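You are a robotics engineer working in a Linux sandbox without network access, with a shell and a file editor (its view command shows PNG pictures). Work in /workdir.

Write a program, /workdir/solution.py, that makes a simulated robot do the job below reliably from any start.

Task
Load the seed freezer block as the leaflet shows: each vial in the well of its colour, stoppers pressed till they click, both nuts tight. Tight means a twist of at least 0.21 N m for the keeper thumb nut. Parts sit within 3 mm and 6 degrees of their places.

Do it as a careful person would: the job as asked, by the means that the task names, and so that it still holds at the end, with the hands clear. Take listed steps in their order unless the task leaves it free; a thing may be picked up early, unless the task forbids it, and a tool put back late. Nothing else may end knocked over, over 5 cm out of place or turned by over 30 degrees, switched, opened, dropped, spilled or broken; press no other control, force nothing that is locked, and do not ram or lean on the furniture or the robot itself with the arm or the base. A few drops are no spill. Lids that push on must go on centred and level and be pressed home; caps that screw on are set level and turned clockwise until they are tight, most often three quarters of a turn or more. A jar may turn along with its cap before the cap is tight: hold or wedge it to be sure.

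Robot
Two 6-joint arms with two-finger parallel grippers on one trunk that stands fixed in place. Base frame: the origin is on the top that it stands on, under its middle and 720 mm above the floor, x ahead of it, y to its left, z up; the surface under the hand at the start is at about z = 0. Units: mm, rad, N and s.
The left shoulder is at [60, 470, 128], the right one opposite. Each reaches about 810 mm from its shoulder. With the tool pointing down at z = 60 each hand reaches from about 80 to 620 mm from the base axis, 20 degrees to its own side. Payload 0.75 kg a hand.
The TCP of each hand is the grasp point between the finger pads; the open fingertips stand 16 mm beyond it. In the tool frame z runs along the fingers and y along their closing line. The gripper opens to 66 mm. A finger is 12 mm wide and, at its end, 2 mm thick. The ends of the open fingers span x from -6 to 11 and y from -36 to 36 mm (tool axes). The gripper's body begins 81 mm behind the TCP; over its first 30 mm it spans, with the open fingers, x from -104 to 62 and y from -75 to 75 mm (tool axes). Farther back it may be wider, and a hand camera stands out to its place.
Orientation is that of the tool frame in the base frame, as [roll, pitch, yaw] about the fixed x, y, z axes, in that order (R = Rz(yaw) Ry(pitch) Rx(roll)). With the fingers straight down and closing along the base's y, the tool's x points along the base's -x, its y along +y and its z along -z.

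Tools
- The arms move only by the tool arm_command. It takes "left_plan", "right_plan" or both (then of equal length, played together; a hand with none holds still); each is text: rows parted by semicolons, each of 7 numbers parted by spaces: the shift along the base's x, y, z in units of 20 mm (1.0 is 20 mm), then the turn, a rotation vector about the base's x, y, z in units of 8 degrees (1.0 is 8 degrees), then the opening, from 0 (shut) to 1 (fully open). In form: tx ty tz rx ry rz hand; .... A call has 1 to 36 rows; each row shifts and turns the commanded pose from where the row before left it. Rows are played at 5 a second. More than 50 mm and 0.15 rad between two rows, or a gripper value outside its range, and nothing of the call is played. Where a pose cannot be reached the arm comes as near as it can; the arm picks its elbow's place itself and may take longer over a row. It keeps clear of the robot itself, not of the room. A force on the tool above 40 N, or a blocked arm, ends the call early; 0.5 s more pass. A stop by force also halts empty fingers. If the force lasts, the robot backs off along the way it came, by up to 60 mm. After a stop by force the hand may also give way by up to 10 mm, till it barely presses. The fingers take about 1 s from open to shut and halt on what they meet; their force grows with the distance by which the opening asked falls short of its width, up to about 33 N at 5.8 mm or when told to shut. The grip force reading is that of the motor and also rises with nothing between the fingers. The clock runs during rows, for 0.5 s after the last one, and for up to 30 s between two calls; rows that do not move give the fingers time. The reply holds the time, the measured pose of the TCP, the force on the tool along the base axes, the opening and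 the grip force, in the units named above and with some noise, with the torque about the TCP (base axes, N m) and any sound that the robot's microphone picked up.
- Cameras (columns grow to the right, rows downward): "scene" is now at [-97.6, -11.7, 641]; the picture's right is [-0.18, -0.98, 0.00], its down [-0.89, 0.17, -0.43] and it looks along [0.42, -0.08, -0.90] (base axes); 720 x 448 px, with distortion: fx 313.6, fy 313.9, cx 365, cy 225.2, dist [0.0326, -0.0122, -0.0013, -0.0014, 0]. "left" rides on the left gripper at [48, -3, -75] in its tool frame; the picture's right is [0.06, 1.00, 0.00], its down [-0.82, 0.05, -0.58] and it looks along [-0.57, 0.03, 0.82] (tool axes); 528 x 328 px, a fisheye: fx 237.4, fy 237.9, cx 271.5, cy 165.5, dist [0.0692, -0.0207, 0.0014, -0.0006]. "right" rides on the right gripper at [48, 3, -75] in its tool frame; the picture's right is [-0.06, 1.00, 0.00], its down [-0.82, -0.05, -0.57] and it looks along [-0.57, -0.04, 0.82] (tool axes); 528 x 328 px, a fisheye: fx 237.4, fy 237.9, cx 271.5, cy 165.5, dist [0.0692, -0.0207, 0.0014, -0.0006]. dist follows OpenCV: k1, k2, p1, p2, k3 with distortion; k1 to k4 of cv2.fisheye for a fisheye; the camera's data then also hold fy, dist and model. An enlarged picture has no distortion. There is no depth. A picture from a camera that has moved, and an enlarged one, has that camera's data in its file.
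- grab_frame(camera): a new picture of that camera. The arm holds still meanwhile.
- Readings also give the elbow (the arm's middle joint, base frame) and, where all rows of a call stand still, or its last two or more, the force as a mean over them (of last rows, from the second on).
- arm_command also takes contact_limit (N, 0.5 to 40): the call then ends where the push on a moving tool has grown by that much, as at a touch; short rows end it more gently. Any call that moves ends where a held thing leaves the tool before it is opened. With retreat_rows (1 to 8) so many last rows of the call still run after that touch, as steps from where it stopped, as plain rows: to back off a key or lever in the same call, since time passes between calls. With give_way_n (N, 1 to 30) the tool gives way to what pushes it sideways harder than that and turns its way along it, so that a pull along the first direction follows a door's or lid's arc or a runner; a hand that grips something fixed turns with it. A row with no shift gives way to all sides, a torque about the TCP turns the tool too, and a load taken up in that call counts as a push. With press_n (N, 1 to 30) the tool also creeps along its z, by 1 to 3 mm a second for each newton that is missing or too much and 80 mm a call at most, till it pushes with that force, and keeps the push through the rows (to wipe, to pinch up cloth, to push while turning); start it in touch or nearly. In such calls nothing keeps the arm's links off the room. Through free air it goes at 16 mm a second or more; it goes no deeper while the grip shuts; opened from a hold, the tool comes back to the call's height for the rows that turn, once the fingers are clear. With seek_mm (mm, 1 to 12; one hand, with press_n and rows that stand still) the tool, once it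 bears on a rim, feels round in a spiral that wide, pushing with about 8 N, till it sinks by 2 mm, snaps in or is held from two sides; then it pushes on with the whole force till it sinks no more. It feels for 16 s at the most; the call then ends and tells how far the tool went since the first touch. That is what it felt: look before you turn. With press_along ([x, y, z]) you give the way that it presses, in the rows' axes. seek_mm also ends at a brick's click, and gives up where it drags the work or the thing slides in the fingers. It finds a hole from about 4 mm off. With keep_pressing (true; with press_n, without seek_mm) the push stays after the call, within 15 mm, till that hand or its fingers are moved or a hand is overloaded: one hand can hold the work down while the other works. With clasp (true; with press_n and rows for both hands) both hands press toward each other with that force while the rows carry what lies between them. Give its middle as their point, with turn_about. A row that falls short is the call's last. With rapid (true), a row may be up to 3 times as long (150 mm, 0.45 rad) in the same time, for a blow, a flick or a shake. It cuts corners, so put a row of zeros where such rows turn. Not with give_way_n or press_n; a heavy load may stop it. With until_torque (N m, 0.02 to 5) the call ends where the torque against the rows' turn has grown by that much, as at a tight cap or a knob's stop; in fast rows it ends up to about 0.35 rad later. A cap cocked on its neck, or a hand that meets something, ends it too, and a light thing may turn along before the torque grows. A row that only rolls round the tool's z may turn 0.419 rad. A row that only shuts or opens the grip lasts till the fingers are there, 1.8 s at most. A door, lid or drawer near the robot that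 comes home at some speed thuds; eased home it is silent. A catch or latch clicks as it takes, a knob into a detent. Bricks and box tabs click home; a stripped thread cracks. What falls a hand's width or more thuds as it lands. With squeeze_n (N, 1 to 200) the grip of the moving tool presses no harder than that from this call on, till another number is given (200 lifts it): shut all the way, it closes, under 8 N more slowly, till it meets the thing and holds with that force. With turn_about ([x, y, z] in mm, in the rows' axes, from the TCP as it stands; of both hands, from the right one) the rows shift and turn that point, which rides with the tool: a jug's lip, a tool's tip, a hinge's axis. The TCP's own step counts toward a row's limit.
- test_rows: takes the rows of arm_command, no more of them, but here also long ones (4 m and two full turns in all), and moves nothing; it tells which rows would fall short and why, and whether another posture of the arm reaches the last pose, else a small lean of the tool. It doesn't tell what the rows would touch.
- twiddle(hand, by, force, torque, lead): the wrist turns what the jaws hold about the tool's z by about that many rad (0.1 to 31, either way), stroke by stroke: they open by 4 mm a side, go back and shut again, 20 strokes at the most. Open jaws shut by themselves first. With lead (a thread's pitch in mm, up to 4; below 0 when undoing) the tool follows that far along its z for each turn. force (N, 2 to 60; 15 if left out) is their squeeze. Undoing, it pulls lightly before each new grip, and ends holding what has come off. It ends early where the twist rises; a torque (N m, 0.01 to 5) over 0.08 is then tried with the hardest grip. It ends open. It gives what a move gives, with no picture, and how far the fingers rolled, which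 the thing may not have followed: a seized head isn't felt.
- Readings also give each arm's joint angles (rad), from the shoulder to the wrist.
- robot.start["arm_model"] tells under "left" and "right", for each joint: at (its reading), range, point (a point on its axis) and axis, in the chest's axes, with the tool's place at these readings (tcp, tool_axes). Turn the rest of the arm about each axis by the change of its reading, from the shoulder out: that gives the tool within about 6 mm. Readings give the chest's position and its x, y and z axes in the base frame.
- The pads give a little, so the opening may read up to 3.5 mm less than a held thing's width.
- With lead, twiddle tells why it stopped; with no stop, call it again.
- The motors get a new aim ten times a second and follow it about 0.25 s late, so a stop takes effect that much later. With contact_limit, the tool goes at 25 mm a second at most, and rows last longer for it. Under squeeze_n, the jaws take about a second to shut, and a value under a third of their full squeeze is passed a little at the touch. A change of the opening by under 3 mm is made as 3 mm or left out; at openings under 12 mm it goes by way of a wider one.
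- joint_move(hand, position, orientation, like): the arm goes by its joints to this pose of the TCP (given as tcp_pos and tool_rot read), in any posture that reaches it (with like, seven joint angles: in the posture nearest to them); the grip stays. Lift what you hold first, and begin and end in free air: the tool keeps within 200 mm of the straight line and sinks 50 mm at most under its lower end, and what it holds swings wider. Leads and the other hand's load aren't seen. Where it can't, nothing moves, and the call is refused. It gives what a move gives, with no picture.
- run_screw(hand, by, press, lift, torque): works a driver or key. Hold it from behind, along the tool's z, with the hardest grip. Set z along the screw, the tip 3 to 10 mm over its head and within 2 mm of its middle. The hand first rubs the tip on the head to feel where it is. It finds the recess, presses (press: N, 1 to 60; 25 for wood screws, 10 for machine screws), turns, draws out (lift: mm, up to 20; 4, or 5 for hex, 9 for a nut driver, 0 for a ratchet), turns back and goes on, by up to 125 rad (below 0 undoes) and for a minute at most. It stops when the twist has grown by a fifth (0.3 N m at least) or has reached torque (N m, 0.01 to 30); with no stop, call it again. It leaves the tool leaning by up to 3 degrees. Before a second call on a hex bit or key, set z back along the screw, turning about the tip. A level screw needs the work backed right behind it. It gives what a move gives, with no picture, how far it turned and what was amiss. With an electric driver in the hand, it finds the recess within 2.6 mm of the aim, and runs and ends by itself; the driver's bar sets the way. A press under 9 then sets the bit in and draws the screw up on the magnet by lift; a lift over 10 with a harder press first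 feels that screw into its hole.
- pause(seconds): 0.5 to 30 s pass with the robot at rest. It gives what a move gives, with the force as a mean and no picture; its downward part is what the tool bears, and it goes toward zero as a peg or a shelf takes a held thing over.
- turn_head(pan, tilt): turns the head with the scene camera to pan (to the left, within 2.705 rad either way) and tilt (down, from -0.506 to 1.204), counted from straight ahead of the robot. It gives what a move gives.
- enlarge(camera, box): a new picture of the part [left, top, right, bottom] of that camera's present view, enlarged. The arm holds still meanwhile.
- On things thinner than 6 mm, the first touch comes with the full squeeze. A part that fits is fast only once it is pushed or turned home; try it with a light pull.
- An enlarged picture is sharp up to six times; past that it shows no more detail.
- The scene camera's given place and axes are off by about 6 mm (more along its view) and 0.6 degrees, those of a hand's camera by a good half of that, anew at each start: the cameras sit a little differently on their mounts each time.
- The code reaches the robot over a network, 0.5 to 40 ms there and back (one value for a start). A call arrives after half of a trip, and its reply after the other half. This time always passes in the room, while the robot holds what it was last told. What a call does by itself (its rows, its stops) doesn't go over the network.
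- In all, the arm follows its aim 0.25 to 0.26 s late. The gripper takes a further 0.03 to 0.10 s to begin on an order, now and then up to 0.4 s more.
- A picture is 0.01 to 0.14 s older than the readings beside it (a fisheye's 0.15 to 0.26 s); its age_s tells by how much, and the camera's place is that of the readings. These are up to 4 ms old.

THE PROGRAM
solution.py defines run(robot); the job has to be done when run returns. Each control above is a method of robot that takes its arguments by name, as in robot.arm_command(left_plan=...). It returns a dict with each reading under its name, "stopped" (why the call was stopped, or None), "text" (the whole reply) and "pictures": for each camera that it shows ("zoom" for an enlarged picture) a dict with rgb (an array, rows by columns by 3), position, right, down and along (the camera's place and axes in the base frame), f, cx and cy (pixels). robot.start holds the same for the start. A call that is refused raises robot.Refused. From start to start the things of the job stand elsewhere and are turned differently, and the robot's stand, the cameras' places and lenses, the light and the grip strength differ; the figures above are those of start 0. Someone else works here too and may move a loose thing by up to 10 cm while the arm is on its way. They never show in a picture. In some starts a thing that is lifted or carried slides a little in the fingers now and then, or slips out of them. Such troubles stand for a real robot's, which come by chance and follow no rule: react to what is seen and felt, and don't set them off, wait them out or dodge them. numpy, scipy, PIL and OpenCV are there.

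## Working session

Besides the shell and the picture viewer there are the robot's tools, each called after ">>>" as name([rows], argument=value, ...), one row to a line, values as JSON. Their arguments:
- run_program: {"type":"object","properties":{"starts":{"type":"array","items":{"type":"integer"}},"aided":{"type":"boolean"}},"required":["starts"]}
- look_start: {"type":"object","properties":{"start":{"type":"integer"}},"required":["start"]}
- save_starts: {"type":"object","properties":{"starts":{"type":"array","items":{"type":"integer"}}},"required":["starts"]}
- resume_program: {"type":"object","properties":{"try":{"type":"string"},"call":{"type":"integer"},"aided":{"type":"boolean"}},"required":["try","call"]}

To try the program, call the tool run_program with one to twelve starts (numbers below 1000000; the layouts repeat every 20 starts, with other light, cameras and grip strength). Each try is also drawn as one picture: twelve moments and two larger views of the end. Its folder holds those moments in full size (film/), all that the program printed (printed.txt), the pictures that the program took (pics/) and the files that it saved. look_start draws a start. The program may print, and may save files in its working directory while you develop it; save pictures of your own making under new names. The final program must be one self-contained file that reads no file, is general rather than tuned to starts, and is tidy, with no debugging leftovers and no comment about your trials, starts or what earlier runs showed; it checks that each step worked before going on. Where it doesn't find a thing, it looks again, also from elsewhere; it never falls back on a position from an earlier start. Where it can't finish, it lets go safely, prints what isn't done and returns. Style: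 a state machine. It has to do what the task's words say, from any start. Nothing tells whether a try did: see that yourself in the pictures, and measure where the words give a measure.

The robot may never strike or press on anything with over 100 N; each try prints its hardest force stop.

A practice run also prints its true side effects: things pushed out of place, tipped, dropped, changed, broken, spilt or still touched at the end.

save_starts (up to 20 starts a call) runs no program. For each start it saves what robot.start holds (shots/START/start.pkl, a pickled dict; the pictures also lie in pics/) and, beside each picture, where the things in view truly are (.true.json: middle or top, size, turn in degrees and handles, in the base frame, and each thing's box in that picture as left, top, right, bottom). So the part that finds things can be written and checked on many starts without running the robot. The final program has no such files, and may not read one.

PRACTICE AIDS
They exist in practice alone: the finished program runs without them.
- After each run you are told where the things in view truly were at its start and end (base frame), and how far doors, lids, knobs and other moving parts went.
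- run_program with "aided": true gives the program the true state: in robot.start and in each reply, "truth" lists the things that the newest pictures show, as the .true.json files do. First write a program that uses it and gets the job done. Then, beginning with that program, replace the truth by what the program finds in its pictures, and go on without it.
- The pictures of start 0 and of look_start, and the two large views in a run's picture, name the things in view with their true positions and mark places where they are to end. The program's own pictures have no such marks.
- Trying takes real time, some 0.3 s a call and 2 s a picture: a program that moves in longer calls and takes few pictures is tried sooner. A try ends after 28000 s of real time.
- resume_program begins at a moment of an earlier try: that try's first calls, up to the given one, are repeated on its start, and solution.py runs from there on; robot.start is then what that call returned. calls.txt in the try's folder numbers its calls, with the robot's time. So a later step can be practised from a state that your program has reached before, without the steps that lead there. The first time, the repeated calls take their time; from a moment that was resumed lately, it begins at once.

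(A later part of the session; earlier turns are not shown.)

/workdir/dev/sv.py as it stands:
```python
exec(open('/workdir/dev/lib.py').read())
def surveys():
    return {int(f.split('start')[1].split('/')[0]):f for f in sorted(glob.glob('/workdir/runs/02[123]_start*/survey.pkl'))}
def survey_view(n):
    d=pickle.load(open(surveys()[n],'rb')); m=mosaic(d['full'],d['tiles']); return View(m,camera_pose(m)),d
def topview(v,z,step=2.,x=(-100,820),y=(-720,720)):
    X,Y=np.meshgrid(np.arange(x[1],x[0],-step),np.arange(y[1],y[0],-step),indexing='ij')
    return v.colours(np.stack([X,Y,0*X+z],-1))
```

```bash
cd /workdir && cat src/60_plan.py src/70_hand.py
```

```text
# ---------------------------------------------------------------- planning

@dataclass(frozen=True)
class Grip:
    height: float       # of the part's point that comes between the pads
    depth: float        # of that point beyond the TCP
    width: float        # what the fingers read when they hold the part

    @property
    def opening(self):
        return self.width + 13


GRIPS = {"vial": Grip(46, 6, 22.6), "cartridge": Grip(54, 6, 22.6), "stopper": Grip(14, 8.5, 23.8),
         "nut": Grip(11, 10.5, 26.2), "plate": Grip(17, 9, 13.0)}
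CARRY_HEIGHT = 125.0    # of a part's underside
TILTS = (0.0, 0.15, -0.15, 0.3, -0.3, 0.42, -0.42, 0.52, -0.52, 0.62, -0.62, 0.72)
CLOCKWISE = -np.arange(48) * np.pi / 24
LEAST_ELBOW = 0.55
TOO_COSTLY = 60.0


def grip_pose(kind, tilt):
    """The pose of the tool in the axes of a part that it grips."""
    grip, rotation = GRIPS[kind], tool_rotation(0.0, tilt)
    return pose(grip.height * UP - rotation @ [2.5, 0, grip.depth], rotation)


def clear_of(kind):
    """How far above its grip on a part the hand is clear of that."""
    return HEIGHTS[kind] - GRIPS[kind].height + 26


def lattice(*ticks):
    return np.stack(np.meshgrid(*ticks), -1).reshape(-1, len(ticks))


BODY_POINTS = np.vstack([lattice(np.linspace(-104, 62, 10), np.linspace(-75, 75, 9), [-81.0]),
                         lattice(np.linspace(-104, 62, 7), np.linspace(-75, 75, 6), [-120.0]),
                         lattice(np.linspace(30, 70, 4), np.linspace(-22, 22, 4), [-60.0])])
BODY_SOLIDS = [Solid(pose((-21, 0, 0)), (83, 75), -200, -81), Solid(pose((50, 0, 0)), (20, 22), -81, -60)]


def finger_points(width):
    z, back, front, thick = FINGER_SECTIONS[::-1].T
    return np.vstack([lattice(np.linspace(np.interp(at, z, back), np.interp(at, z, front), 4),
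                              np.outer((-1, 1), width / 2 + np.array([0, np.interp(at, z, thick)])).ravel(), [at])
                      for at in (16, 9, 2, -6, -14, -22, -31, -42, -56)])


def part_points(kind):
    """Points on the outside of a part."""
    if kind == "plate":
        return lattice(np.linspace(-1, 1, 22) * PLATE_HALF[0], np.linspace(-1, 1, 7) * PLATE_HALF[1], [0.0])
    return np.vstack([circle_points(radius, z, 8) for radius, *ends in SHAPES[kind] for z in ends])


def clearance(arm, tools, width, solids, load=np.zeros((0, 3))):
    """The room that is left around the hand, its load and the forearm, beyond what they may be off."""
    points = np.vstack([BODY_POINTS, finger_points(width), load])
    placed = carry(tools, points)
    room = distance_to(solids, placed, 40) - 1.5 - 0.04 * np.linalg.norm(points, axis=1)
    tips = [carry(solid.pose, solid.core * UP) for solid in solids if 0 < solid.corner < 7]     # too thin for the points
    off_tips = distance_to(BODY_SOLIDS, carry(inverse(tools), np.reshape(tips, (-1, 3))), 46) - 6
    over_table = placed[..., :len(BODY_POINTS), 2] - 7
    barred = cylinder(flat_pose(*arm.kin.shoulder[:2]), 121, -50, 100)      # the robot keeps its fingers out of this
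    off_base = distance_to([barred], carry(tools, finger_points(width + 40)), 40)
    elbow, wrist, _ = arm.kin.links(arm.kin.joints(tools))
    forearm = wrist[..., None, :] + np.linspace(0, 0.8, 6)[:, None] * (elbow - wrist)[..., None, :]
    return np.concatenate([room, off_tips, over_table, off_base, distance_to(solids, forearm, 80) - 45], -1).min(-1)


def wrist_of(arm, tools):
    """The wrist's place as seen from the shoulder."""
    return tools[..., :3, 3] - arm.kin.hand * tools[..., :3, 2] - arm.kin.shoulder


def raised(arm, tools, rise):
    """Poses straight above others, or nearer to the shoulder where the arm is too short for that."""
    tools = shifted(tools, np.multiply.outer(rise, UP))
    wrist, kin = wrist_of(arm, tools), arm.kin
    longest = kin.upper ** 2 + kin.fore ** 2 + 2 * kin.upper * kin.fore * np.cos(LEAST_ELBOW)
    excess = np.hypot(wrist[..., 0], wrist[..., 1]) - np.sqrt(np.maximum(longest - wrist[..., 2] ** 2, 0))
    return shifted(tools, -unit(wrist * [1, 1, 0]) * np.maximum(excess, 0)[..., None])


def strain(arm, tools):
    """The cost of the postures for some poses; a stretched arm is hard to aim."""
    q = arm.kin.joints(tools)
    cost = (np.maximum(1.0 - q[..., 2], 0) / 0.22) ** 2 + (q[..., 3] / 0.7) ** 2 + 0.03 * q[..., 5] ** 2
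    return np.where((arm.kin.slack(q) > 0.08) & (q[..., 2] > LEAST_ELBOW), cost, np.inf)


def ways_in(arm, part, where, grip, world):
    """The poses of a tool with some grip on a part at a pose, turned step by step about its axis, and their costs."""
    tools = where @ pose(rotation=about(2, CLOCKWISE[::24] if part.kind == "plate" else CLOCKWISE)) @ grip
    costs = strain(arm, tools)
    fit = np.isfinite(costs)
    if fit.any():
        rises = (CARRY_HEIGHT - where[2, 3]) * np.array([0, 0.1, 0.25, 0.5, 1])
        way = raised(arm, tools[fit][:, None], rises)
        reached = arm.kin.slack(arm.kin.joints(way)).min(1) > 0.03
        room = clearance(arm, way, GRIPS[part.kind].opening, world.solids(without=[part])).min(1)
        costs[fit] += np.where(reached, 4 * np.exp(-room / 2.5), np.inf)
    for bad in world.bad_poses:
        costs += 6 * np.exp(-((pose_vector(inverse(bad) @ tools) / [25, 25, 25, 0.3, 0.3, 0.6]) ** 2).sum(1))
    return tools, costs


def ways_to_take(arm, part, grip, world):
    return ways_in(arm, part, part.pose, grip, world)


def ways_to_put(arm, part, where, grip, world):
    """As ways_in. A nut over the block must have room for its first turn as well."""
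    tools, costs = ways_in(arm, part, where, grip, world)
    if part.kind == "nut" and where[2, 3] > BLOCK_TOP:
        costs = costs + 0.2 * np.max([np.roll(costs, -k) for k in range(8)], 0)
    return tools, costs


@dataclass
class Plan:
    """How one hand moves a part: to its seat, or to a spot on the table within the other hand's reach."""
    cost: float
    hand: "Hand"
    part: Part
    grip: np.ndarray
    spot: np.ndarray = None


def plan_move(hands, part, target, world):
    """The cheapest way for one hand to take a part and, if a pose is given, to put it there."""
    best = Plan(np.inf, None, part, None)
    for tilt in TILTS:
        grip = grip_pose(part.kind, tilt)
        for hand in hands:
            cost = (tilt / (0.35 if tilt > 0 else 0.27)) ** 2
            if cost < best.cost:
                cost += ways_to_take(hand, part, grip, world)[1].min()
            if cost < best.cost and target is not None:
                cost += ways_to_put(hand, part, target, grip, world)[1].min()
            if cost < best.cost:
                best = Plan(cost, hand, part, grip)
    return best


def free_spots(part, world, ranking):
    """Flat poses with room for a part, in the order of a ranking of places, and well apart."""
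    places = GRID[::8, ::8][ndimage.binary_erosion(world.table, iterations=25)[::8, ::8]]
    solids, given = world.solids(without=[part]), []
    yaws = np.arange(8) * np.pi / 8 if part.kind == "plate" else np.zeros(1)
    for place in places[np.argsort(ranking(places))]:
        if all(np.linalg.norm(place - other) > 40 for other in given):
            spots = pose(place, about(2, yaws))
            roomy = spots[distance_to(solids, carry(spots, part_points(part.kind)), 40).min(1) > 32]
            given += [place] * bool(len(roomy))
            yield from roomy


@contextmanager
def moved(part, where):
    """Supposes a part to be elsewhere for a while."""
    real, part.pose = part.pose, where
    yield
    part.pose = real


def plan_relay(hands, part, seat, world):
    """The plan for moving a part to a spot from which it is easy to bring to its seat, with the cost of both."""
    def farther_shoulder(places):
        return np.max([np.linalg.norm(places - hand.kin.shoulder, axis=1) for hand in hands], 0)

    best = Plan(np.inf, None, part, None)
    for spot in islice(free_spots(part, world, farther_shoulder), 14 if part.kind == "plate" else 4):
        first = plan_move(hands, part, spot, world)
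        if first.cost + 3 < best.cost:
            with moved(part, spot):
                cost = first.cost + 3 + plan_move(hands, part, seat, world).cost
            if cost < best.cost:
                best = Plan(cost, first.hand, part, first.grip, spot)
    return best


def plan_step(hands, part, seat, world):
    """The plan for bringing a part to its seat, or the first half of it if it must be set down on the way."""
    direct = plan_move(hands, part, seat, world)
    return direct if direct.cost < 9 else min(direct, plan_relay(hands, part, seat, world), key=lambda plan: plan.cost)


def plan_clearing(hands, steps, world):
    """The plan for moving a part aside that would be hemmed in by the next step, or None."""
    loaded = copy(world)
    loaded.seated = world.seated + [Part(steps[0].kind, steps[0].home)]
    for part in world.loose:
        later = [step for step in steps[1:] if step.name == part.name]
        if later and distance_to(solids_of("block", world.block), part.middle, 200) < 130:
            cost = plan_move(hands, part, None, loaded).cost
            if cost > 12 and plan_move(hands, part, None, world).cost < cost - 3:
                plan = plan_relay(hands, part, world.block @ later[-1].seat, world)
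                if plan.cost < TOO_COSTLY:
                    return plan
    return None


def plan_stroke(hands, nut, world):
    """The hand and the first pose for the longest clockwise turn of a nut on its stud."""
    best = (-np.inf, None, None)
    for hand in hands:
        for tilt in TILTS:
            tools, costs = ways_to_take(hand, nut, grip_pose("nut", tilt), world)
            lengths = np.cumprod([np.roll(costs < 6, -k) for k in range(len(costs))], 0).sum(0)
            merits = np.where(lengths > 3, np.log(lengths + 1) - abs(tilt) - 0.13 * np.minimum(costs, 6), -np.inf)
            if merits.max() > best[0]:
                best = merits.max(), hand, tools[merits.argmax()]
    if best[1] is None:
        raise Trouble("neither hand has room to turn the nut")
    return best[1:]


def sweep(arm, start, goal):
    """Poses from one pose to another, with the wrist going round the shoulder. What is upright stays so."""
    (first, last), ends = arm.kin.joints(np.array([start, goal])), wrist_of(arm, np.array([start, goal]))
    spin = last[0] - first[0] - last[5] + first[5]
    rest = turn_vector(about(2, -spin) @ goal[:3, :3] @ start[:3, :3].T)
    radii = np.hypot(ends[:, 0], ends[:, 1])
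    length = np.linalg.norm([radii.max() * (last[0] - first[0]), radii[1] - radii[0], ends[1, 2] - ends[0, 2]])
    count = int(max(length / 27, (abs(spin) + np.linalg.norm(rest)) / 0.1)) + 3
    share = 0.5 - 0.5 * np.cos(np.pi * np.arange(count + 1) / count)
    waist, radius, height = (a + share * (b - a) for a, b in ((first[0], last[0]), radii, ends[:, 2]))
    rotations = about(2, share * spin) @ turn(share[:, None] * rest) @ start[:3, :3]
    wrists = arm.kin.shoulder + np.column_stack([radius * np.cos(waist), radius * np.sin(waist), height])
    return pose(wrists + arm.kin.hand * rotations[..., 2], rotations)


def route(arm, goal, width, solids, load):
    """A sweep to the goal, drawn in and lifted as far as needed to keep clear of things; None if none does."""
    plain = sweep(arm, arm.tool(), goal)
    bump = np.minimum(1.5 * np.sin(np.linspace(0, np.pi, len(plain))), 1)
    inward = -unit(wrist_of(arm, plain) * [1, 1, 0]) * bump[:, None]
    ends = clearance(arm, plain[[0, -1]], width, solids, load)
    wanted = np.minimum(8, np.where(np.arange(len(plain)) < len(plain) / 2, ends[0], ends[1]) - 1 + 9 * bump)
    best = (-5, None)
    for pull, rise in sorted(lattice([0, 30, 70, 120, 180, 250], [0, 25, 60]), key=sum):
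        tools = raised(arm, shifted(plain, pull * inward), rise * bump)
        q = arm.kin.joints(tools)
        if arm.kin.slack(q[2:]).min() > -0.1 and np.abs(np.diff(q, axis=0)).max() < 1:
            spare = (clearance(arm, tools, width, solids, load) - wanted).min()
            if spare >= 0:
                return tools[1:]
            if spare > best[0]:
                best = spare, tools[1:]
    return best[1]


def calibration_poses(arm, world, count, random):
    """Poses above the studs' height from which the hand camera sees the rings, chosen to tell the most."""
    block, n = world.block, 3000
    centre = block[:3, 3] + BLOCK_TOP * UP
    places = centre + np.column_stack([random.uniform(-220, 220, (n, 2)), random.uniform(120, 190, n)])
    heading = np.arctan2(*(places - arm.kin.shoulder)[:, 1::-1].T)
    rotations = (about(2, heading) @ about(0, random.uniform(-0.25, 0.25, n))
                 @ about(1, np.pi - random.uniform(-0.15, 0.45, n)) @ about(2, random.uniform(-2.4, 2.4, n)))
    tools = pose(places, rotations)
    q = arm.kin.joints(tools)
    rings = carry(block, [(*well, BLOCK_TOP) for well in WELLS.values()])
    local = carry(inverse(tools @ arm.mount), rings)
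    pixels = lens_pixels(arm.lens, local) / arm.lens["rgb"].shape[1::-1]
    distance = np.linalg.norm(local.mean(1), axis=1)
    good = ((arm.kin.slack(q) > 0.05) & (q[:, 2] > 0.7) & (np.abs(pixels[..., 0] - 0.5) < 0.3).all(1)
            & (pixels[..., 1] > 0.03).all(1) & (pixels[..., 1] < 0.62).all(1) & (distance < 330))
    good[good] = clearance(arm, tools[good], FULL_OPENING, world.solids()) > 25
    q, tools, distance = q[good], tools[good], distance[good]
    cameras = arm.true_camera(q, arm.USUAL)
    slopes = np.stack([pose_vector(inverse(block) @ arm.true_camera(q, arm.USUAL + 1e-3 * step) @ inverse(cameras) @ block)
                       for step in np.diag(arm.SPREAD)], -1) / 1e-3
    slopes /= np.array([0.4, 0.4, 0.5, 0.005, 0.005, 0.003])[:, None] * (distance / 200)[:, None, None] ** 2
    gains, known, chosen = np.swapaxes(slopes, 1, 2) @ slopes, np.eye(len(arm.SPREAD)), []
    for _ in range(min(count, len(q))):
        chosen.append(np.linalg.slogdet(known + gains)[1].argmax())
        known = known + gains[chosen[-1]]
    return tools[sorted(chosen, key=lambda i: q[i, 5])]


# ---------------------------------------------------------------- the hands

def between_pads(where):
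    """The pose (tool axes) that flat pads give to a part near it; the part's y is their closing line."""
    across, up = np.array([0.0, 1.0, 0.0]), unit(where[:3, 2] * [1, 0, 1])
    return pose(where[:3, 3] * [1, 0, 1], np.column_stack([np.cross(across, up), across, up]))


class Hand(Arm):
    """An arm that finds its way among the things, and sees and holds parts."""

    def __init__(self, robot, side):
        super().__init__(robot, side)
        self.world = None
        self.part = None        # what it holds
        self.held = None        # the pose of that in the tool's axes
        self.block = None       # the block's pose as this hand saw it last

    def load(self):
        return self.tool() @ self.held

    def aim_at(self, target):
        """The tool pose that has the held part at a pose, turned about its axis as it is now."""
        yaw = yaw_of(inverse(target) @ self.load())
        if self.part.kind == "plate":
            yaw = np.pi * np.round(yaw / np.pi)
        return target @ flat_pose(0, 0, yaw) @ inverse(self.held)

    def cheapest(self, tools, costs):
        """Of some poses, the best for the hand as it stands."""
        if costs.min() > TOO_COSTLY:
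            raise Trouble(f"the {self.side} hand has no room")
        return tools[np.argmin(costs + 0.1 * np.abs(self.kin.joints(tools)[:, 5] - self.motors()[5]))]

    # motion

    def travel(self, goal):
        load = carry(self.held, part_points(self.part.kind)) if self.part else np.zeros((0, 3))
        tools = route(self, goal, self.opening, self.world.solids(), load)
        if tools is None:
            raise Trouble(f"the {self.side} arm finds no free way")
        self.go(tools)

    def go_above(self, tool, rise):
        """Goes up or down over a pose, slowly where it is near."""
        ends = np.sqrt(np.maximum([self.tool()[2, 3] - tool[2, 3], rise], 0) + 4)
        rises = np.linspace(*ends, int(abs(ends[1] - ends[0]) / 1.1) + 2)[1:] ** 2 - 4
        self.go(raised(self, tool, rises))

    def lift(self):
        tool = self.tool()
        lowest = carry(self.load(), part_points(self.part.kind))[:, 2].min() if self.part else tool[2, 3] - 20
        if lowest < CARRY_HEIGHT - 8:
            self.go_above(tool, CARRY_HEIGHT - lowest)

    def park(self):
        rest = pose(self.kin.shoulder + [230, 0, 100], tool_rotation(0, 0))
        if apart(self.tool(), rest) > 20:
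            self.lift()
            self.travel(rest)

    # holding

    def grips(self, kind):
        """Whether the fingers are shut on something of a part's width."""
        return self.opening == 0 and abs(self.read("grip_width") - GRIPS[kind].width) < 3

    def holds_well(self):
        x, _, z = carry(self.held, GRIPS[self.part.kind].height * UP)
        return abs(x - 2.5) < 5 and z < 13.5

    def shut_on(self, part):
        self.open_to(0, 2)
        if not self.grips(part.kind):
            raise Trouble(f"the fingers have missed the {part.name}")
        self.part, self.held = part, between_pads(inverse(self.tool()) @ part.pose)

    def let_go(self):
        if self.part:
            self.part.pose = levelled(self.load())
        self.open_to(GRIPS[self.part.kind].opening if self.part else max(self.opening, 40), 2)
        self.part = self.held = None

    def bring_over(self, target):
        """Carries the held part to above a pose. Returns the tool's pose at that."""
        self.lift()
        goal = self.cheapest(*ways_to_put(self, self.part, target, inverse(self.held), self.world))
        self.travel(raised(self, goal, CARRY_HEIGHT - target[2, 3]))
        self.sight_load()
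        return goal

    def bear_down(self, target):
        """Lowers the held part till it rests at a pose."""
        for force in (1.5, 3.5, 6):
            self.move(self.aim_at(shifted(target, -UP)), 3, push=-force * UP)
            if self.load()[2, 3] < target[2, 3] + 1.3:
                break

    def set_down(self, spot):
        part = self.part
        self.go_above(self.aim_at(spot), 8)
        self.bear_down(shifted(spot, -1.5 * UP))
        self.let_go()
        part.pose[2, 3] = 0
        self.world.loose.append(part)
        self.lift()

    def put_aside(self):
        """Sets the held part down on the nearest free spot."""
        here, part = self.load()[:3, 3], self.part
        spots = free_spots(part, self.world, lambda places: np.linalg.norm(places - here, axis=1))
        for spot in islice(spots, 60):
            if ways_to_put(self, part, spot, inverse(self.held), self.world)[1].min() < 6:
                self.bring_over(spot)
                return self.set_down(spot)
        raise Trouble(f"there is no free spot for the {part.name}")

    # sight

    def scan(self, place, reach):
        """Looks for loose parts around a place."""
        view = self.look(place * [1, 1, 0] + box_hull((reach, reach), 0, 70))
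        self.world.update(Scan(view, self.world, place, reach))

    def find(self, part, reach, rises=(0,)):
        """Where exactly a part stands that is expected at its pose, or so much higher; None if it isn't there."""
        points = carry(part.pose, part_points(part.kind))
        view = self.look(np.vstack([points + shift for shift in box_hull((reach + 6, reach + 6), -3, 6 + max(rises))]),
                         self.world.solids(without=[part]))
        spread = [reach, reach, 1.5, 0.005, 0.005, 0.04 if part.kind == "plate" else 0.001]
        fit = best_fit(view, OUTLINES[part.name], part.pose, reach, spread, variants=pose(np.outer(rises, UP)))
        return levelled(fit.pose) if fit.share > 0.6 and fit.count > 30 else None

    def sight_load(self):
        """Measures how the part lies between the fingers, in which it may have slid and turned."""
        kind, where = self.part.kind, self.tool() @ between_pads(self.held)
        if not self.grips(kind):
            raise Trouble(f"the {self.part.name} has slipped out of the fingers")
        points = carry(where, part_points(kind))
        view = self.look(np.vstack([points + shift for shift in box_hull((12, 12), -12, 12)]), self.world.solids())
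        pivot, plane = pose(GRIPS[kind].height * UP), self.tool()[:3, [0, 2]].T
        spread = [3, 0.8, 3, 0.015, 0.05, 0.015 if kind == "plate" else 0.001]
        for reach, turns in ((5, (0, -0.06, 0.06)), (12, (0, -0.1, 0.1, -0.2, 0.2, -0.3, 0.3))):
            variants = pivot @ pose(rotation=about(1, turns)) @ inverse(pivot)
            fit = best_fit(view, OUTLINES[self.part.name], where, reach, spread, plane, variants)
            if fit.share > 0.5:
                self.held = inverse(self.tool()) @ fit.pose
                return
        raise Trouble(f"the {self.part.name} isn't seen in the hand")

    def sight_block(self, outline, reach, spread):
        block = self.world.block
        solids = self.world.solids(without=["block"]) + (solids_of(self.part.kind, self.load()) if self.part else [])
        view = self.look(carry(block, box_hull(BLOCK_HALF + reach, BLOCK_TOP, BLOCK_TOP + 20)), solids)
        return view, best_fit(view, outline, block, reach, spread)

    def find_block(self):
        """Measures the block's pose from where the hand is."""
        for reach in (4, 25):
            _, fit = self.sight_block(block_outline, reach, [reach, reach, 0.6, 0.004, 0.004, 0.004 * reach])
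            if fit.share > 0.55 and fit.count > 40:
                self.block = fit.pose
                self.world.places["block"] = flat_pose(*fit.pose[:2, 3], yaw_of(fit.pose))
                return
        raise Trouble("the block isn't where it was")

    def find_stud(self, stud):
        """Tells the block's place by a stud, as the plate hides the rings. The held nut is moved out of the view."""
        tool, where = self.tool(), self.world.block @ flat_pose(*stud)
        eye, nut, away = (tool @ self.mount)[:3, 3], carry(self.load(), 5 * UP), unit(tool[:3, 0] * [-1, -1, 0])
        shadow = eye + (nut - eye) * (eye[2] - STUD_TOP) / (eye[2] - nut[2])
        self.move(raised(self, shifted(tool, max(0, 28 - (shadow - where[:3, 3]) @ away) * away), 0))
        view = self.look(carry(where, box_hull((24, 24), STUD_SHOULDER, STUD_TOP)), solids_of("nut", self.load()))
        fit = best_fit(view, stud_outline, where, 12, [12, 12, 0.5, 0.001, 0.001, 0.001])
        if fit.share < 0.55:
            raise Trouble("the stud isn't where it was")
        self.world.drag_block(stud, fit.pose)
        self.block = self.world.block
```

```bash
cd /workdir && cat src/80_job.py; cat build.sh; cat dev/trace.py dev/hooks.py
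```

```text
# ---------------------------------------------------------------- the job

# Where to try next, around the aim, when a part doesn't go in: x, y and the plate's turn.
PECKS = np.array([(0, 0, 0), (0, 0, 0), (1, 0, 0), (-1, 0, 0), (0, 1, 0), (0, -1, 0), (0, 0, 0.01), (0, 0, -0.01),
                  (1.4, 1.4, 0), (-1.4, -1.4, 0), (-1.4, 1.4, 0), (1.4, -1.4, 0)])
ENTERING = ((2.5, 0.5), (4.0, 1.5), (4.5, 3.5), (7.0, 4.0))     # how deep a part is aimed, and the push on it
PRESS_FORCES = (6, 10, 14, 18, 21, 24)
NUT_PITCH = 1.0
ENOUGH_TWIST = 0.31     # N m as the wrist's motor reads it: what is asked, the joint's friction and a margin
AMPLE_TWIST = 0.38
MOST_TROUBLES = 10      # in one step


class Job:
    """The state machine. Each state is a method that returns the name of the next."""

    def __init__(self, robot):
        self.robot = robot
        self.hands = [Hand(robot, side) for side in ("left", "right")]
        self.world = World(self.hands)
        for hand in self.hands:
            hand.world = self.world
        self.calibration = Calibration(self.hands)
        self.random = np.random.default_rng(0)
        self.picture = None     # the first survey
        self.calibrated = False
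        self.steps = list(STEPS)
        self.plan = None
        self.goal = None        # the tool pose that is being made for
        self.begin_step()

    def begin_step(self):
        self.troubles = 0
        self.at_seat = False    # whether the part may have been left on its seat
        self.presses = 0
        self.turned = 0.0
        self.firm = False       # whether the stopper has clicked, or the nut is tight
        self.world.bad_poses = []

    def run(self):
        state = "get_ready"
        while state:
            try:
                state = getattr(self, state)()
            except (Trouble, self.robot.Refused) as trouble:
                self.troubles += 1
                print(f"While fitting {self.step.words}: {trouble}")
                state = "recover" if self.troubles < MOST_TROUBLES else "give_up"

    @property
    def step(self):
        return self.steps[0]

    @property
    def hand(self):
        return self.plan.hand

    @property
    def seat(self):
        return self.world.block @ self.step.seat

    def park(self, but=None):
        for hand in self.hands:
            if hand is not but:
                hand.park()

    # getting to know the table

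    def scene_view(self, picture):
        return View(picture, camera_pose(picture) @ small_pose(self.calibration.scene_error))

    def find_rings(self, view):
        where = Scan(view, self.world).block()
        fit = where is not None and locate(view, rings_outline, where, 8, [10, 10, 10, 0.03, 0.03, 0.05])
        return fit if fit and fit.share > 0.4 else None

    def map_table(self, view):
        scan = Scan(view, self.world)
        self.world.table = scan.table()
        found = {"rack": scan.rack(), "leaflet": scan.leaflet()}
        self.world.places.update({name: where for name, where in found.items() if where is not None})
        self.world.loose = []
        self.world.update(scan)

    def get_ready(self):
        self.park()
        for pan in (0.0, 0.4, -0.4):
            self.picture = survey_picture(self.robot, pan)
            view = self.scene_view(self.picture)
            fit = self.find_rings(view)
            if fit:
                self.calibration.new_block_place(fit.pose)
                self.calibration.add("scene", camera_pose(self.picture), view, fit)
                self.calibration.solve()
                self.world.places["block"] = self.calibration.block
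                self.map_table(self.scene_view(self.picture))
                return "calibrate"
        raise Trouble("the block isn't to be seen")

    def calibrate(self):
        for hand in self.hands:
            sightings = self.calibration.sightings[hand]
            for tool in calibration_poses(hand, self.world, 8, self.random) if len(sightings) < 6 else ():
                hand.travel(tool)
                view, fit = hand.sight_block(rings_outline, 40 if len(sightings) < 3 else 15, [10, 10, 10, 0.07, 0.07, 0.07])
                if fit.share > 0.7 and fit.count > 120:
                    self.calibration.add(hand, hand.motors(), view, fit)
                    self.calibration.solve()
                    self.world.places["block"] = self.calibration.block
            hand.park()
            if len(sightings) < 6:
                raise Trouble(f"the {hand.side} hand's camera hasn't seen the block well enough")
        self.map_table(self.scene_view(self.picture))
        self.calibrated = True
        return "choose"

    def survey(self, pan):
        """Looks at the whole table again."""
        self.park()
        view = self.scene_view(survey_picture(self.robot, pan))
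        fit = self.find_rings(view)
        if fit and (apart(fit.pose, self.world.block) > 4 or abs(yaw_of(inverse(fit.pose) @ self.world.block)) > 0.03):
            self.world.places["block"] = flat_pose(*fit.pose[:2, 3], yaw_of(fit.pose))
        self.world.update(Scan(view, self.world))

    def search(self):
        """Looks for a missing part with the scene camera, also turned aside, and then with the hands' cameras."""
        for pan in (0.0, 0.4, -0.4):
            self.survey(pan)
            if self.candidates():
                return "choose"
        for hand in self.hands:
            for reach, heading in lattice([230, 400, 520], [-0.2, 0.3, 0.75, 1.15]):
                heading *= -np.sign(hand.kin.shoulder[1])
                place = hand.kin.shoulder * [1, 1, 0] + about(2, heading) @ [reach, 0, 0]
                tool = pose(place + 170 * UP, tool_rotation(heading, reach / 1500))
                if clearance(hand, tool, FULL_OPENING, self.world.solids()) > 10:
                    hand.travel(tool)
                    hand.scan(place, 150)
                    if self.candidates():
                        return "choose"
            hand.park()
        self.troubles += MOST_TROUBLES / 2
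        raise Trouble(f"no {self.step.name} is to be seen")

    # taking a part

    def candidates(self):
        return self.world.nearest(self.step.name, self.seat[:3, 3])

    def choose(self):
        if not self.candidates():
            return "search"
        plans = (plan_step(self.hands, part, self.seat, self.world) for part in self.candidates()[:2])
        plan = plan_clearing(self.hands, self.steps, self.world) or min(plans, key=lambda plan: plan.cost)
        if plan.cost > TOO_COSTLY:
            raise Trouble(f"neither hand can move the {self.step.name}")
        self.plan = plan
        self.park(but=self.hand)
        return "sight_studs" if self.step.kind == "plate" and plan.spot is None else "approach"

    def hover_over_seat(self, rise):
        hand = self.hand
        tool = hand.cheapest(*ways_to_put(hand, self.plan.part, self.seat, self.plan.grip, self.world))
        hand.lift()
        hand.travel(raised(hand, tool, max(CARRY_HEIGHT - self.step.height, rise)))
        hand.go_above(tool, rise)

    def sight_studs(self):
        """The plate will hide the block, so the hand looks at that first, from where it will hold the plate."""
        self.hover_over_seat(30)
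        self.hand.find_block()
        return "approach"

    def approach(self):
        hand, part = self.hand, self.plan.part
        self.goal, expected = hand.cheapest(*ways_to_take(hand, part, self.plan.grip, self.world)), part.pose
        hand.lift()
        hand.opening = FULL_OPENING
        hand.travel(raised(hand, self.goal, CARRY_HEIGHT - part.pose[2, 3] / 2))
        hand.scan(part.middle, 160 if part.kind == "plate" else 110)
        if part not in self.world.loose or apart(part.pose, expected) > 10:
            self.troubles += 0.5
            return "choose" if self.troubles < MOST_TROUBLES else "give_up"
        goal = hand.cheapest(*ways_to_take(hand, part, self.plan.grip, self.world))
        if np.linalg.norm(pose_vector(inverse(goal) @ self.goal)[3:]) > 0.2:
            hand.travel(raised(hand, goal, CARRY_HEIGHT - part.pose[2, 3] / 2))
        self.goal = goal
        return "grasp"

    def follow_part(self, reach):
        """Looks at the part to be gripped and aims anew. Returns how far it was off."""
        part = self.plan.part
        where = self.hand.find(part, reach)
        if where is None:
            self.world.loose = [other for other in self.world.loose if other is not part]
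            self.goal = None
            raise Trouble(f"the {part.name} isn't where it was")
        off, self.goal, part.pose = apart(where, part.pose), where @ inverse(levelled(part.pose)) @ self.goal, where
        return off

    def close_in(self):
        """From just above the part, brings the fingers round it by sight and shuts them."""
        hand, part = self.hand, self.plan.part
        if not any(self.follow_part(12) < 3 for _ in range(4)):
            raise Trouble(f"the {part.name} is moving")
        hand.go_above(self.goal, 2)
        for _ in range(3):
            hand.settle(self.goal, 1.0, 1.2)
            if self.follow_part(5) < 1.2:
                break
        if np.linalg.norm((hand.tool() - self.goal)[:3, 3]) > 5:
            raise Trouble(f"the fingers don't get round the {part.name}")
        hand.shut_on(part)

    def grasp(self):
        hand, part = self.hand, self.plan.part
        hand.opening = GRIPS[part.kind].opening
        hand.go_above(self.goal, clear_of(part.kind))
        self.close_in()
        self.world.loose.remove(part)
        self.goal = None
        hand.lift()
        hand.sight_load()
        return "carry"

    # putting it in its place

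    def carry(self):
        spot = self.plan.spot
        self.goal = self.hand.bring_over(self.seat if spot is None else spot)
        return "insert" if spot is None else "set_down"

    def set_down(self):
        self.hand.set_down(self.plan.spot)
        return "choose"

    def gone_in(self):
        """Whether the held part is below its entry; of the plate, both ends."""
        ends = [(*stud, 0) for stud in STUDS] if self.step.kind == "plate" else [(0, 0, 0)]
        return carry(inverse(self.hand.block) @ self.hand.load(), ends)[:, 2].max() < self.step.entry - 2.7

    def enters(self, entry):
        """Lowers the held part from just above a pose, pushing more and more. A nut would tilt under the last push."""
        hand = self.hand
        hand.settle(hand.aim_at(shifted(entry, 3.5 * UP)), 0.55, 1.5, hand.held[:3, 3])
        for deep, force in ENTERING[:-1] if self.step.kind == "nut" else ENTERING:
            hand.move(hand.aim_at(shifted(entry, -deep * UP)), 2.5, push=-force * UP)
            if self.gone_in():
                hand.bear_down(hand.block @ self.step.seat)
                hand.sight_load()
                return self.gone_in()
        return False

    def insert(self):
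        hand, step = self.hand, self.step
        depth = step.entry - step.height
        hand.sounds, self.at_seat, self.turned = "", True, 0.0
        for peck in PECKS * (1 if step.kind in ("nut", "plate") else 1.8):
            hand.go_above(hand.aim_at(self.seat), depth + 13)
            if step.kind == "nut":
                hand.find_stud(step.place)
                hand.move(shifted(hand.aim_at(self.seat), (depth + 10) * UP))
            elif step.kind != "plate":
                hand.find_block()
            hand.sight_load()
            if self.enters(hand.block @ step.seat @ flat_pose(*peck, depth)):
                return self.fastening() if hand.holds_well() else "release"
        raise Trouble(f"the {step.name} doesn't go in")

    def fastening(self):
        return {"stopper": "press", "nut": "turn_nut"}.get(self.step.kind, "release")

    def press(self):
        hand, aim = self.hand, self.hand.tool()
        for force in PRESS_FORCES:
            if "snap" in hand.sounds or hand.press(shifted(aim, (hand.tool() - aim)[2, 3] * UP), force):
                break
        hand.follow([hand.tool()], push=0 * UP)
        self.presses += 1
        self.firm = "snap" in hand.sounds
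        return "release"

    def stroke(self, angles):
        """Poses that turn the held nut clockwise by some angles, as far as the arm can follow."""
        hand = self.hand
        nut = pose(hand.load()[:3, 3])
        screw = pose(np.outer(angles, -UP) * NUT_PITCH / (2 * np.pi), about(2, -angles))
        tools = nut @ screw @ inverse(nut) @ hand.tool()
        room = clearance(hand, shifted(tools, 5 * UP), GRIPS["nut"].width, self.world.solids())
        return tools[:np.cumprod((strain(hand, tools) < 6) & (room > 0)).sum()]

    def turn_nut(self):
        hand, tools = self.hand, self.stroke(-CLOCKWISE[1:])
        stopped = len(tools) and hand.follow(tools, push=-UP, until_torque=0.15)
        self.turned += 0.5 + len(tools) * -CLOCKWISE[1]
        self.world.drag_block(self.step.place, hand.load())
        if stopped and hand.load()[2, 3] < NUT_SEATED + 2:
            return "tighten"
        if self.turned > 70:
            self.turned = 40
            self.troubles += 2
            raise Trouble("the nut doesn't run down")
        return "regrip"

    def tighten(self):
        """Turns on slowly till the twist is ample. A weak grip may slip sooner, but must have borne enough."""
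        hand, twists = self.hand, [0.0]
        for tool in self.stroke(np.arange(1, 20) * 0.04):
            hand.follow([tool], push=0 * UP)
            twists.append(hand.motor_torques()[5] / -tool[2, 2])
            if min(twists[-2:]) > AMPLE_TWIST:
                break
        self.world.drag_block(self.step.place, hand.load())
        self.firm = np.minimum(twists[1:], twists[:-1]).max(initial=0) > ENOUGH_TWIST
        return "release" if self.firm else "regrip"

    def regrip(self):
        """Takes a new hold of a stopper or a nut that is on its seat."""
        hand, part = self.hand, self.plan.part
        if hand.part:
            hand.let_go()
            hand.go_above(hand.tool(), clear_of(part.kind))
        if part.kind == "nut":
            self.plan.hand, self.goal = plan_stroke(self.hands, part, self.world)
        else:
            self.goal = hand.cheapest(*ways_to_take(hand, part, self.plan.grip, self.world))
        self.park(but=self.hand)
        self.hand.opening = GRIPS[part.kind].opening
        self.hand.travel(raised(self.hand, self.goal, clear_of(part.kind)))
        self.close_in()
        return self.fastening()

    def release(self):
        self.hand.let_go()
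        self.hand.go_above(self.hand.tool(), clear_of(self.step.kind))
        return "check"

    def check(self):
        """Looks at the seat: the part is home, or needs more work there, or has to be taken again."""
        step, part = self.step, self.plan.part
        home = part.pose = self.world.block @ step.home
        part.pose = self.hand.find(part, 5, np.arange(0, step.entry - home[2, 3] + 1, 5))
        if part.pose is None:
            self.at_seat, part.pose = False, home
            raise Trouble(f"the {part.name} isn't on its seat")
        if apart(part.pose, home) > 6 or part.pose[2, 3] > step.height + 3.5:
            self.at_seat = False
            self.world.loose.append(part)
            raise Trouble(f"the {part.name} sits badly")
        if step.kind in ("stopper", "nut") and not self.firm:
            if self.presses >= 3:
                self.presses = 0
                self.troubles += MOST_TROUBLES / 2
                raise Trouble("the stopper doesn't click")
            return "regrip"
        self.world.seated.append(Part(step.kind, step.home, step.colour))
        self.steps.pop(0)
        self.begin_step()
        return "choose" if self.steps else "finish"

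    # troubles and ends

    def recover(self):
        """Gets clear, and takes up the step again from what is then seen."""
        if self.goal is not None:
            self.world.bad_poses.append(self.goal)
        self.goal = None
        for hand in self.hands:
            fastened = self.turned or self.firm
            if hand.opening == 0 and (fastened or not hand.part or not hand.grips(hand.part.kind)):
                hand.let_go()
            hand.lift()
        if not self.calibrated:
            return "get_ready"
        if self.plan and self.hand.part:
            self.at_seat = False
            self.survey(0.0)
            if self.troubles < 2 and self.hand.part.kind != "plate":
                return "carry"
            self.hand.put_aside()
        elif self.at_seat:
            self.hover_over_seat(clear_of(self.step.kind) + 12)
            return "check"
        else:
            self.survey(0.0)
        return "choose"

    def give_up(self):
        for hand in self.hands:
            with suppress(Trouble, self.robot.Refused):
                if hand.part and hand.grips(hand.part.kind) and not (self.turned or self.firm):
                    hand.put_aside()
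            with suppress(Trouble, self.robot.Refused):
                hand.let_go()
                hand.park()
        print("Not done:", ", ".join(step.words for step in self.steps))

    def finish(self):
        with suppress(Trouble, self.robot.Refused):
            self.park()
        print("The block is loaded.")


def run(robot):
    Job(robot).run()
#!/bin/bash
# usage: build.sh [experiment.py [checkpoint.pkl]]
cd /workdir; cat src/*.py > solution.py
if [ -n "$1" ]; then cat dev/hooks.py "$1" >> solution.py; fi
if [ -n "$2" ]; then python3 -c "
import zlib,base64,sys
print('_STATE=%r'%base64.b64encode(zlib.compress(open('$2','rb').read())).decode())" >> solution.py; fi
python3 -m py_compile solution.py
# ---- tracing of the state machine (development only)
STATES="get_ready calibrate search choose sight_studs approach grasp carry set_down insert press press_tips turn_nut regrip tighten release check recover give_up finish".split()
import traceback as _tb
_KEEP=[True]
def _truth(name,near):
    L=[t for t in (_SPY[0].truth or []) if name in t['name']]
    if not L: return None
    t=min(L,key=lambda t:np.linalg.norm(np.array(t['centre'][:2])-near[:2])); return np.array(t['centre']),t['yaw'],t['tilt']
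def _small(view):
    ok,b=cv2.imencode('.jpg',np.clip(view.rgb,0,255).astype(np.uint8),[1,93]); return b
def keep(name,view,**k):
    if hasattr(view,'tool'): k.update(tool=view.tool,width=view.width,solids=[dict(s.__dict__) for s in view.solids])
    _pickle.dump(dict(f=view.f,centre=view.centre,camera=view.camera,jpg=_small(view),covered=cv2.imencode('.png',view.covered)[1],**k),open('v_%04d_%s.pkl'%(_SPY[0].n,name),'wb'))
_LAST={}
def _wrap(cls,name,after):
    f=getattr(cls,name)
    def g(s,*a,**k):
        _LAST.pop('fit',None); pre=_LAST['pre']=dict(held=getattr(s,'held',None))
        try: r=f(s,*a,**k)
        except Trouble: after(s,'TROUBLE',pre,*a,**k); raise
        after(s,r,pre,*a,**k); return r
    setattr(cls,name,g)
_bf=best_fit
def best_fit(view,outline,guesses,*a,**k):
    f=_bf(view,outline,guesses,*a,**k); _LAST['fit']=(view,f,guesses); return f
def _a_find(s,r,pre,part,reach,rises=0):
    v,f,where=_LAST['fit']; t=_truth(part.kind,f.pose[:3,3])
    dbg('  find',part.name,'off',pv(inverse(where)@f.pose)[[0,1,2,5]],'at',f.pose[:3,3],'%.2f'%f.share,f.count,'' if t is None else 'truth %s %s'%(t[0],t[2]),'NONE' if r is None else '')
    keep('find',v,where=where,fit=f.pose,kind=part.name)
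def _a_load(s,r,pre):
    if 'fit' not in _LAST: return
    v,f,where=_LAST['fit']; H=inverse(s.tool())@f.pose
    dbg('  load',s.part.kind,'chg',pv(inverse(pre['held'])@H)[:5],'grip pt',carry(H,GRIPS[s.part.kind].height*UP),'lean %.1f'%np.degrees(lean_of(f.pose)),'z %.1f'%f.pose[2,3],'%.2f'%f.share,f.count,'w',s.read('grip_width'))
    keep('load',v,where=where,fit=f.pose,kind=s.part.name)
def _a_block(s,r,pre,outline,reach,spread):
    v,f,where=_LAST['fit']; dbg('  block',s.side,reach,pv(inverse(s.world.block)@f.pose),'%.2f'%f.share,f.count)
    keep('block',v,where=where,fit=f.pose,kind='rings' if outline is rings_outline else 'block')
def _a_stud(s,r,pre,stud):
    if 'fit' not in _LAST: return
    v,f,where=_LAST['fit']; dbg('  stud',pv(inverse(where)@f.pose)[:3],'%.2f'%f.share,f.count); keep('stud',v,where=where,fit=f.pose,kind='stud')
_wrap(Hand,'find_stud',_a_stud)
def _a_settle(s,r,pre,goal,sideways=0,upright=0,point=(0,0,0),tries=0): dbg('  settled',carry(s.tool(),point)-carry(goal,point),'q',s.motors())
def _a_press(s,r,pre,tool,force): dbg('  press',force,'F',s.read('wrist_force'),'at',(s.load() if s.part else s.tool())[:3,3],s.sounds)
_wrap(Hand,'find',_a_find); _wrap(Hand,'sight_load',_a_load); _wrap(Hand,'sight_block',_a_block); _wrap(Hand,'settle',_a_settle); _wrap(Hand,'press',_a_press)
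_fl=Hand.follow
def _follow(s,tools,push=None,**k):
    r=_fl(s,tools,push,**k)
    if push is not None: dbg('  push',np.array(push)[2],len(tools),'miss',s.tool()[:3,3]-tools[-1][:3,3],'load',s.load()[:3,3] if s.part else '','F',s.read('wrist_force'),'tq %.2f q6 %.2f'%(s.motor_torques()[5],s.motors()[5]),s.sounds)
    return r
Hand.follow=_follow
_up=World.update
def _update(w,scan):
    old=list(w.loose); was={id(p):p.pose for p in old}; _up(w,scan); out=[]
    for p in w.loose:
        if id(p) in was and apart(was[id(p)],p.pose)<4: continue
        t=_truth(p.kind,p.middle)
        out.append('%s%s%s%s'%(p.name,p.middle[:2].round(),' d%.0f'%apart(was[id(p)],p.pose) if id(p) in was else ' NEW','' if t is None else ' e%.0f'%np.linalg.norm(t[0][:2]-p.middle[:2])))
    gone=['%s%s'%(o.name,o.middle[:2].round()) for o in old if o not in w.loose]
    dbg('  scan',len(old),'->',len(w.loose),'; '.join(out) if old else {k:sum(p.kind==k for p in w.loose) for k in HEIGHTS},'GONE' if gone else '',*gone)
    keep('scan',scan.view,marks=[carry(p.pose,part_points(p.kind)) for p in w.loose],world=(w.places,[(p.kind,p.pose,p.colour) for p in old],[(p.kind,p.pose,p.colour) for p in w.seated]),window=scan.window)
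World.update=_update
def _state(name):
    f=getattr(Job,name)
    def g(s,*a):
        if not a:
            s.state=name
            if name in('choose','recover','regrip','insert','grasp'): checkpoint(name,s)
            dbg('==',name,s.steps[0].words if s.steps else '','t=%.0f'%_SPY[0].t,'cpu %.0f'%_time.process_time(),'real %.0f'%(_time.time()-_T0))
            if globals().get('_STOP') and _STOP(s,name): raise SystemExit
        try: r=f(s,*a)
        except Trouble as e: dbg('TROUBLE',e); raise
        if name=='choose' and r in('approach','sight_studs'): p=s.plan; dbg('  plan',p.hand.side,'%.1f'%p.cost,'tilt %.2f'%np.arctan2(p.grip[0,2],-p.grip[2,2]),p.part.middle,'' if p.spot is None else 'SPOT %s'%p.spot[:2,3])
        return r
    setattr(Job,name,g)
import inspect as _inspect, re as _re
for _n in STATES: 
    if hasattr(Job,_n): _state(_n)
_T0=_time.time()
def run(robot):
    robot=Spy(robot)
    try:
        if _STATE:
            job=restore(); st=job.state
            _first=Job.get_ready; Job.get_ready=lambda s:(setattr(Job,'get_ready',_first),st)[1]
            job.run()
        else: Job(robot).run()
    except SystemExit: pass
    except Exception: dbg(_tb.format_exc()); print(_tb.format_exc()[-600:])
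    save_log(robot)
# ---- development only
import pickle as _pickle, time as _time, base64 as _b64, zlib as _zlib, io as _io
np.set_printoptions(precision=2, suppress=True, linewidth=170)
_LOG=[]; _SPY=[None]; _STATE=None
def dbg(*a):
    with open('dbg.txt','a') as f: print('[%d]'%(_SPY[0].n if _SPY[0] else 0),*a,file=f)
class Spy:
    def __init__(s,r): s._r=r; s.start=r.start; s.Refused=r.Refused; s.n=0; s.truth=r.start.get('truth'); s.t=0; _SPY[0]=s
    def __getattr__(s,name):
        fn=getattr(s._r,name)
        def call(**k):
            r=fn(**k); s.n+=1
            if r.get('truth'): s.truth=r['truth']
            s.t=r.get('t',s.t)
            _LOG.append((s.n,name,k,{a:v for a,v in r.items() if a!='pictures'}))
            if r.get('stopped'): dbg('STOPPED',name,r['stopped'])
            return r
        return call
class _P(_pickle.Pickler):
    def persistent_id(s,o):
        if isinstance(o,Spy): return 'robot'
        if isinstance(o,type) and o.__name__ in globals() and globals()[o.__name__] is o and o.__module__==Spy.__module__: return 'class '+o.__name__
    def reducer_override(s,o):
        if type(o).__module__==Spy.__module__ and not isinstance(o,(type,Spy)) and hasattr(o,'__dict__') and not callable(o): return (_new,(type(o).__name__,),o.__dict__)
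        return NotImplemented
def _new(name): return object.__new__(globals()[name])
class _P(_pickle.Pickler):
    def persistent_id(s,o):
        if isinstance(o,Spy): return 'robot'
        if o is _new: return 'new'
        if isinstance(o,np.ndarray) and o.ndim==3 and o.size>100000: return ('img',o.shape)
    def reducer_override(s,o):
        if type(o).__name__ in globals() and globals()[type(o).__name__] is type(o) and type(o).__module__==Spy.__module__: return (_new,(type(o).__name__,),o.__dict__)
        return NotImplemented
class _U(_pickle.Unpickler):
    def persistent_load(s,i): return _SPY[0] if i=='robot' else _new if i=='new' else np.zeros(i[1],np.uint8)
def checkpoint(name,obj):
    with open('ck_%s_%d.pkl'%(name,_SPY[0].n),'wb') as f: _P(f).dump((_SPY[0].n,obj))
def restore():
    n,obj=_U(_io.BytesIO(_zlib.decompress(_b64.b64decode(_STATE)))).load(); _SPY[0].n=n; return obj
def save_log(r):
    _pickle.dump(_LOG,open('calls.pkl','wb')); _pickle.dump(r.start,open('start.pkl','wb'))
def pv(T): return pose_vector(T)*[1,1,1,57.3,57.3,57.3]
```

```bash
cd /workdir && ./build.sh dev/trace.py && cat dev/t8.py | head -60 && (nohup python3 dev/t8.py > tmp/t8_all.txt 2>&1 &)
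```

```text
exec(open('/workdir/dev/sv.py').read())
import time
def load_world(n):
    d=pickle.load(open('/workdir/shots/%d/start.pkl'%(n%20),'rb')); r=R(); r.start=d; arms=[Arm(r,s) for s in('left','right')]; w=World(arms)
    w.table,w.places,L=pickle.load(open('/workdir/tmp/world_%d.pkl'%n,'rb')); w.loose=[Part(k,flat_pose(*P[:2,3],yaw_of(P),P[2,3]),c) for k,P,c in L]; return arms,w
def tilt_of(g): return np.arctan2(g[0,2],-g[2,2])
def info(a,tools,costs,width,solids):
    T=tools[costs.argmin()]; q=a.kin.joints(T); return T,'c%.1f e%.2f cl%.0f'%(costs.min(),q[2],clearance(a,T[None],width,solids)[0])
if __name__=='__main__':
  for n in [int(a) for a in sys.argv[1:]] or sorted(surveys()):
    arms,w=load_world(n); t0=time.time(); out=[]; steps=list(STEPS)
    print('==',n,'calib',[len(calibration_poses(a,w,8,np.random.default_rng(0))) for a in arms])
    while steps:
        st=steps[0]; seat=w.block@st.seat; part=w.nearest(st.name,seat[:3,3])[0]; pl=plan_clearing(arms,steps,w) or plan_step(arms,part,seat,w); part=pl.part
        if pl.hand is None: print('  NO PLAN',st.words,part.middle); w.loose.remove(part); steps.pop(0); continue
        a=pl.hand; tgt=seat if pl.spot is None else pl.spot; so=w.solids(without=[part]); g=GRIPS[part.kind]
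        T1,i1=info(a,*ways_to_take(a,part,pl.grip,w),g.opening,so); T2,i2=info(a,*ways_to_put(a,part,tgt,pl.grip,w),g.opening,so)
        H1=raised(a,T1,CARRY_HEIGHT-part.pose[2,3]); H2=raised(a,T2,CARRY_HEIGHT-tgt[2,3]); a.tool=lambda H1=H1:H1
        rt=route(a,H2,g.width,so,carry(inverse(pl.grip),part_points(part.kind)))
        if pl.cost>7 or pl.spot is not None or rt is None: print('  %-28s %s %.1f tilt %.2f take %s put %s'%(st.words,a.side,pl.cost,tilt_of(pl.grip),i1,i2),part.middle[:2].round(),'' if pl.spot is None else 'RELAY %s'%pl.spot[:2,3],'NO ROUTE' if rt is None else '')
        if pl.spot is not None: part.pose=pl.spot; continue
        if st.kind=='nut':
            part.pose=seat; h,T=plan_stroke(arms,part,w); G=inverse(seat)@T; tools,c=ways_in(h,part,seat,G,w); print('  stroke',h.side,'tilt %.2f'%np.arccos(-T[2,2]),'len %.1f'%(np.cumprod(c<6).sum()*.131))
        w.loose.remove(part); w.seated.append(Part(st.kind,st.home,st.colour)); steps.pop(0)
    print('  %.0fs'%(time.time()-t0))
```

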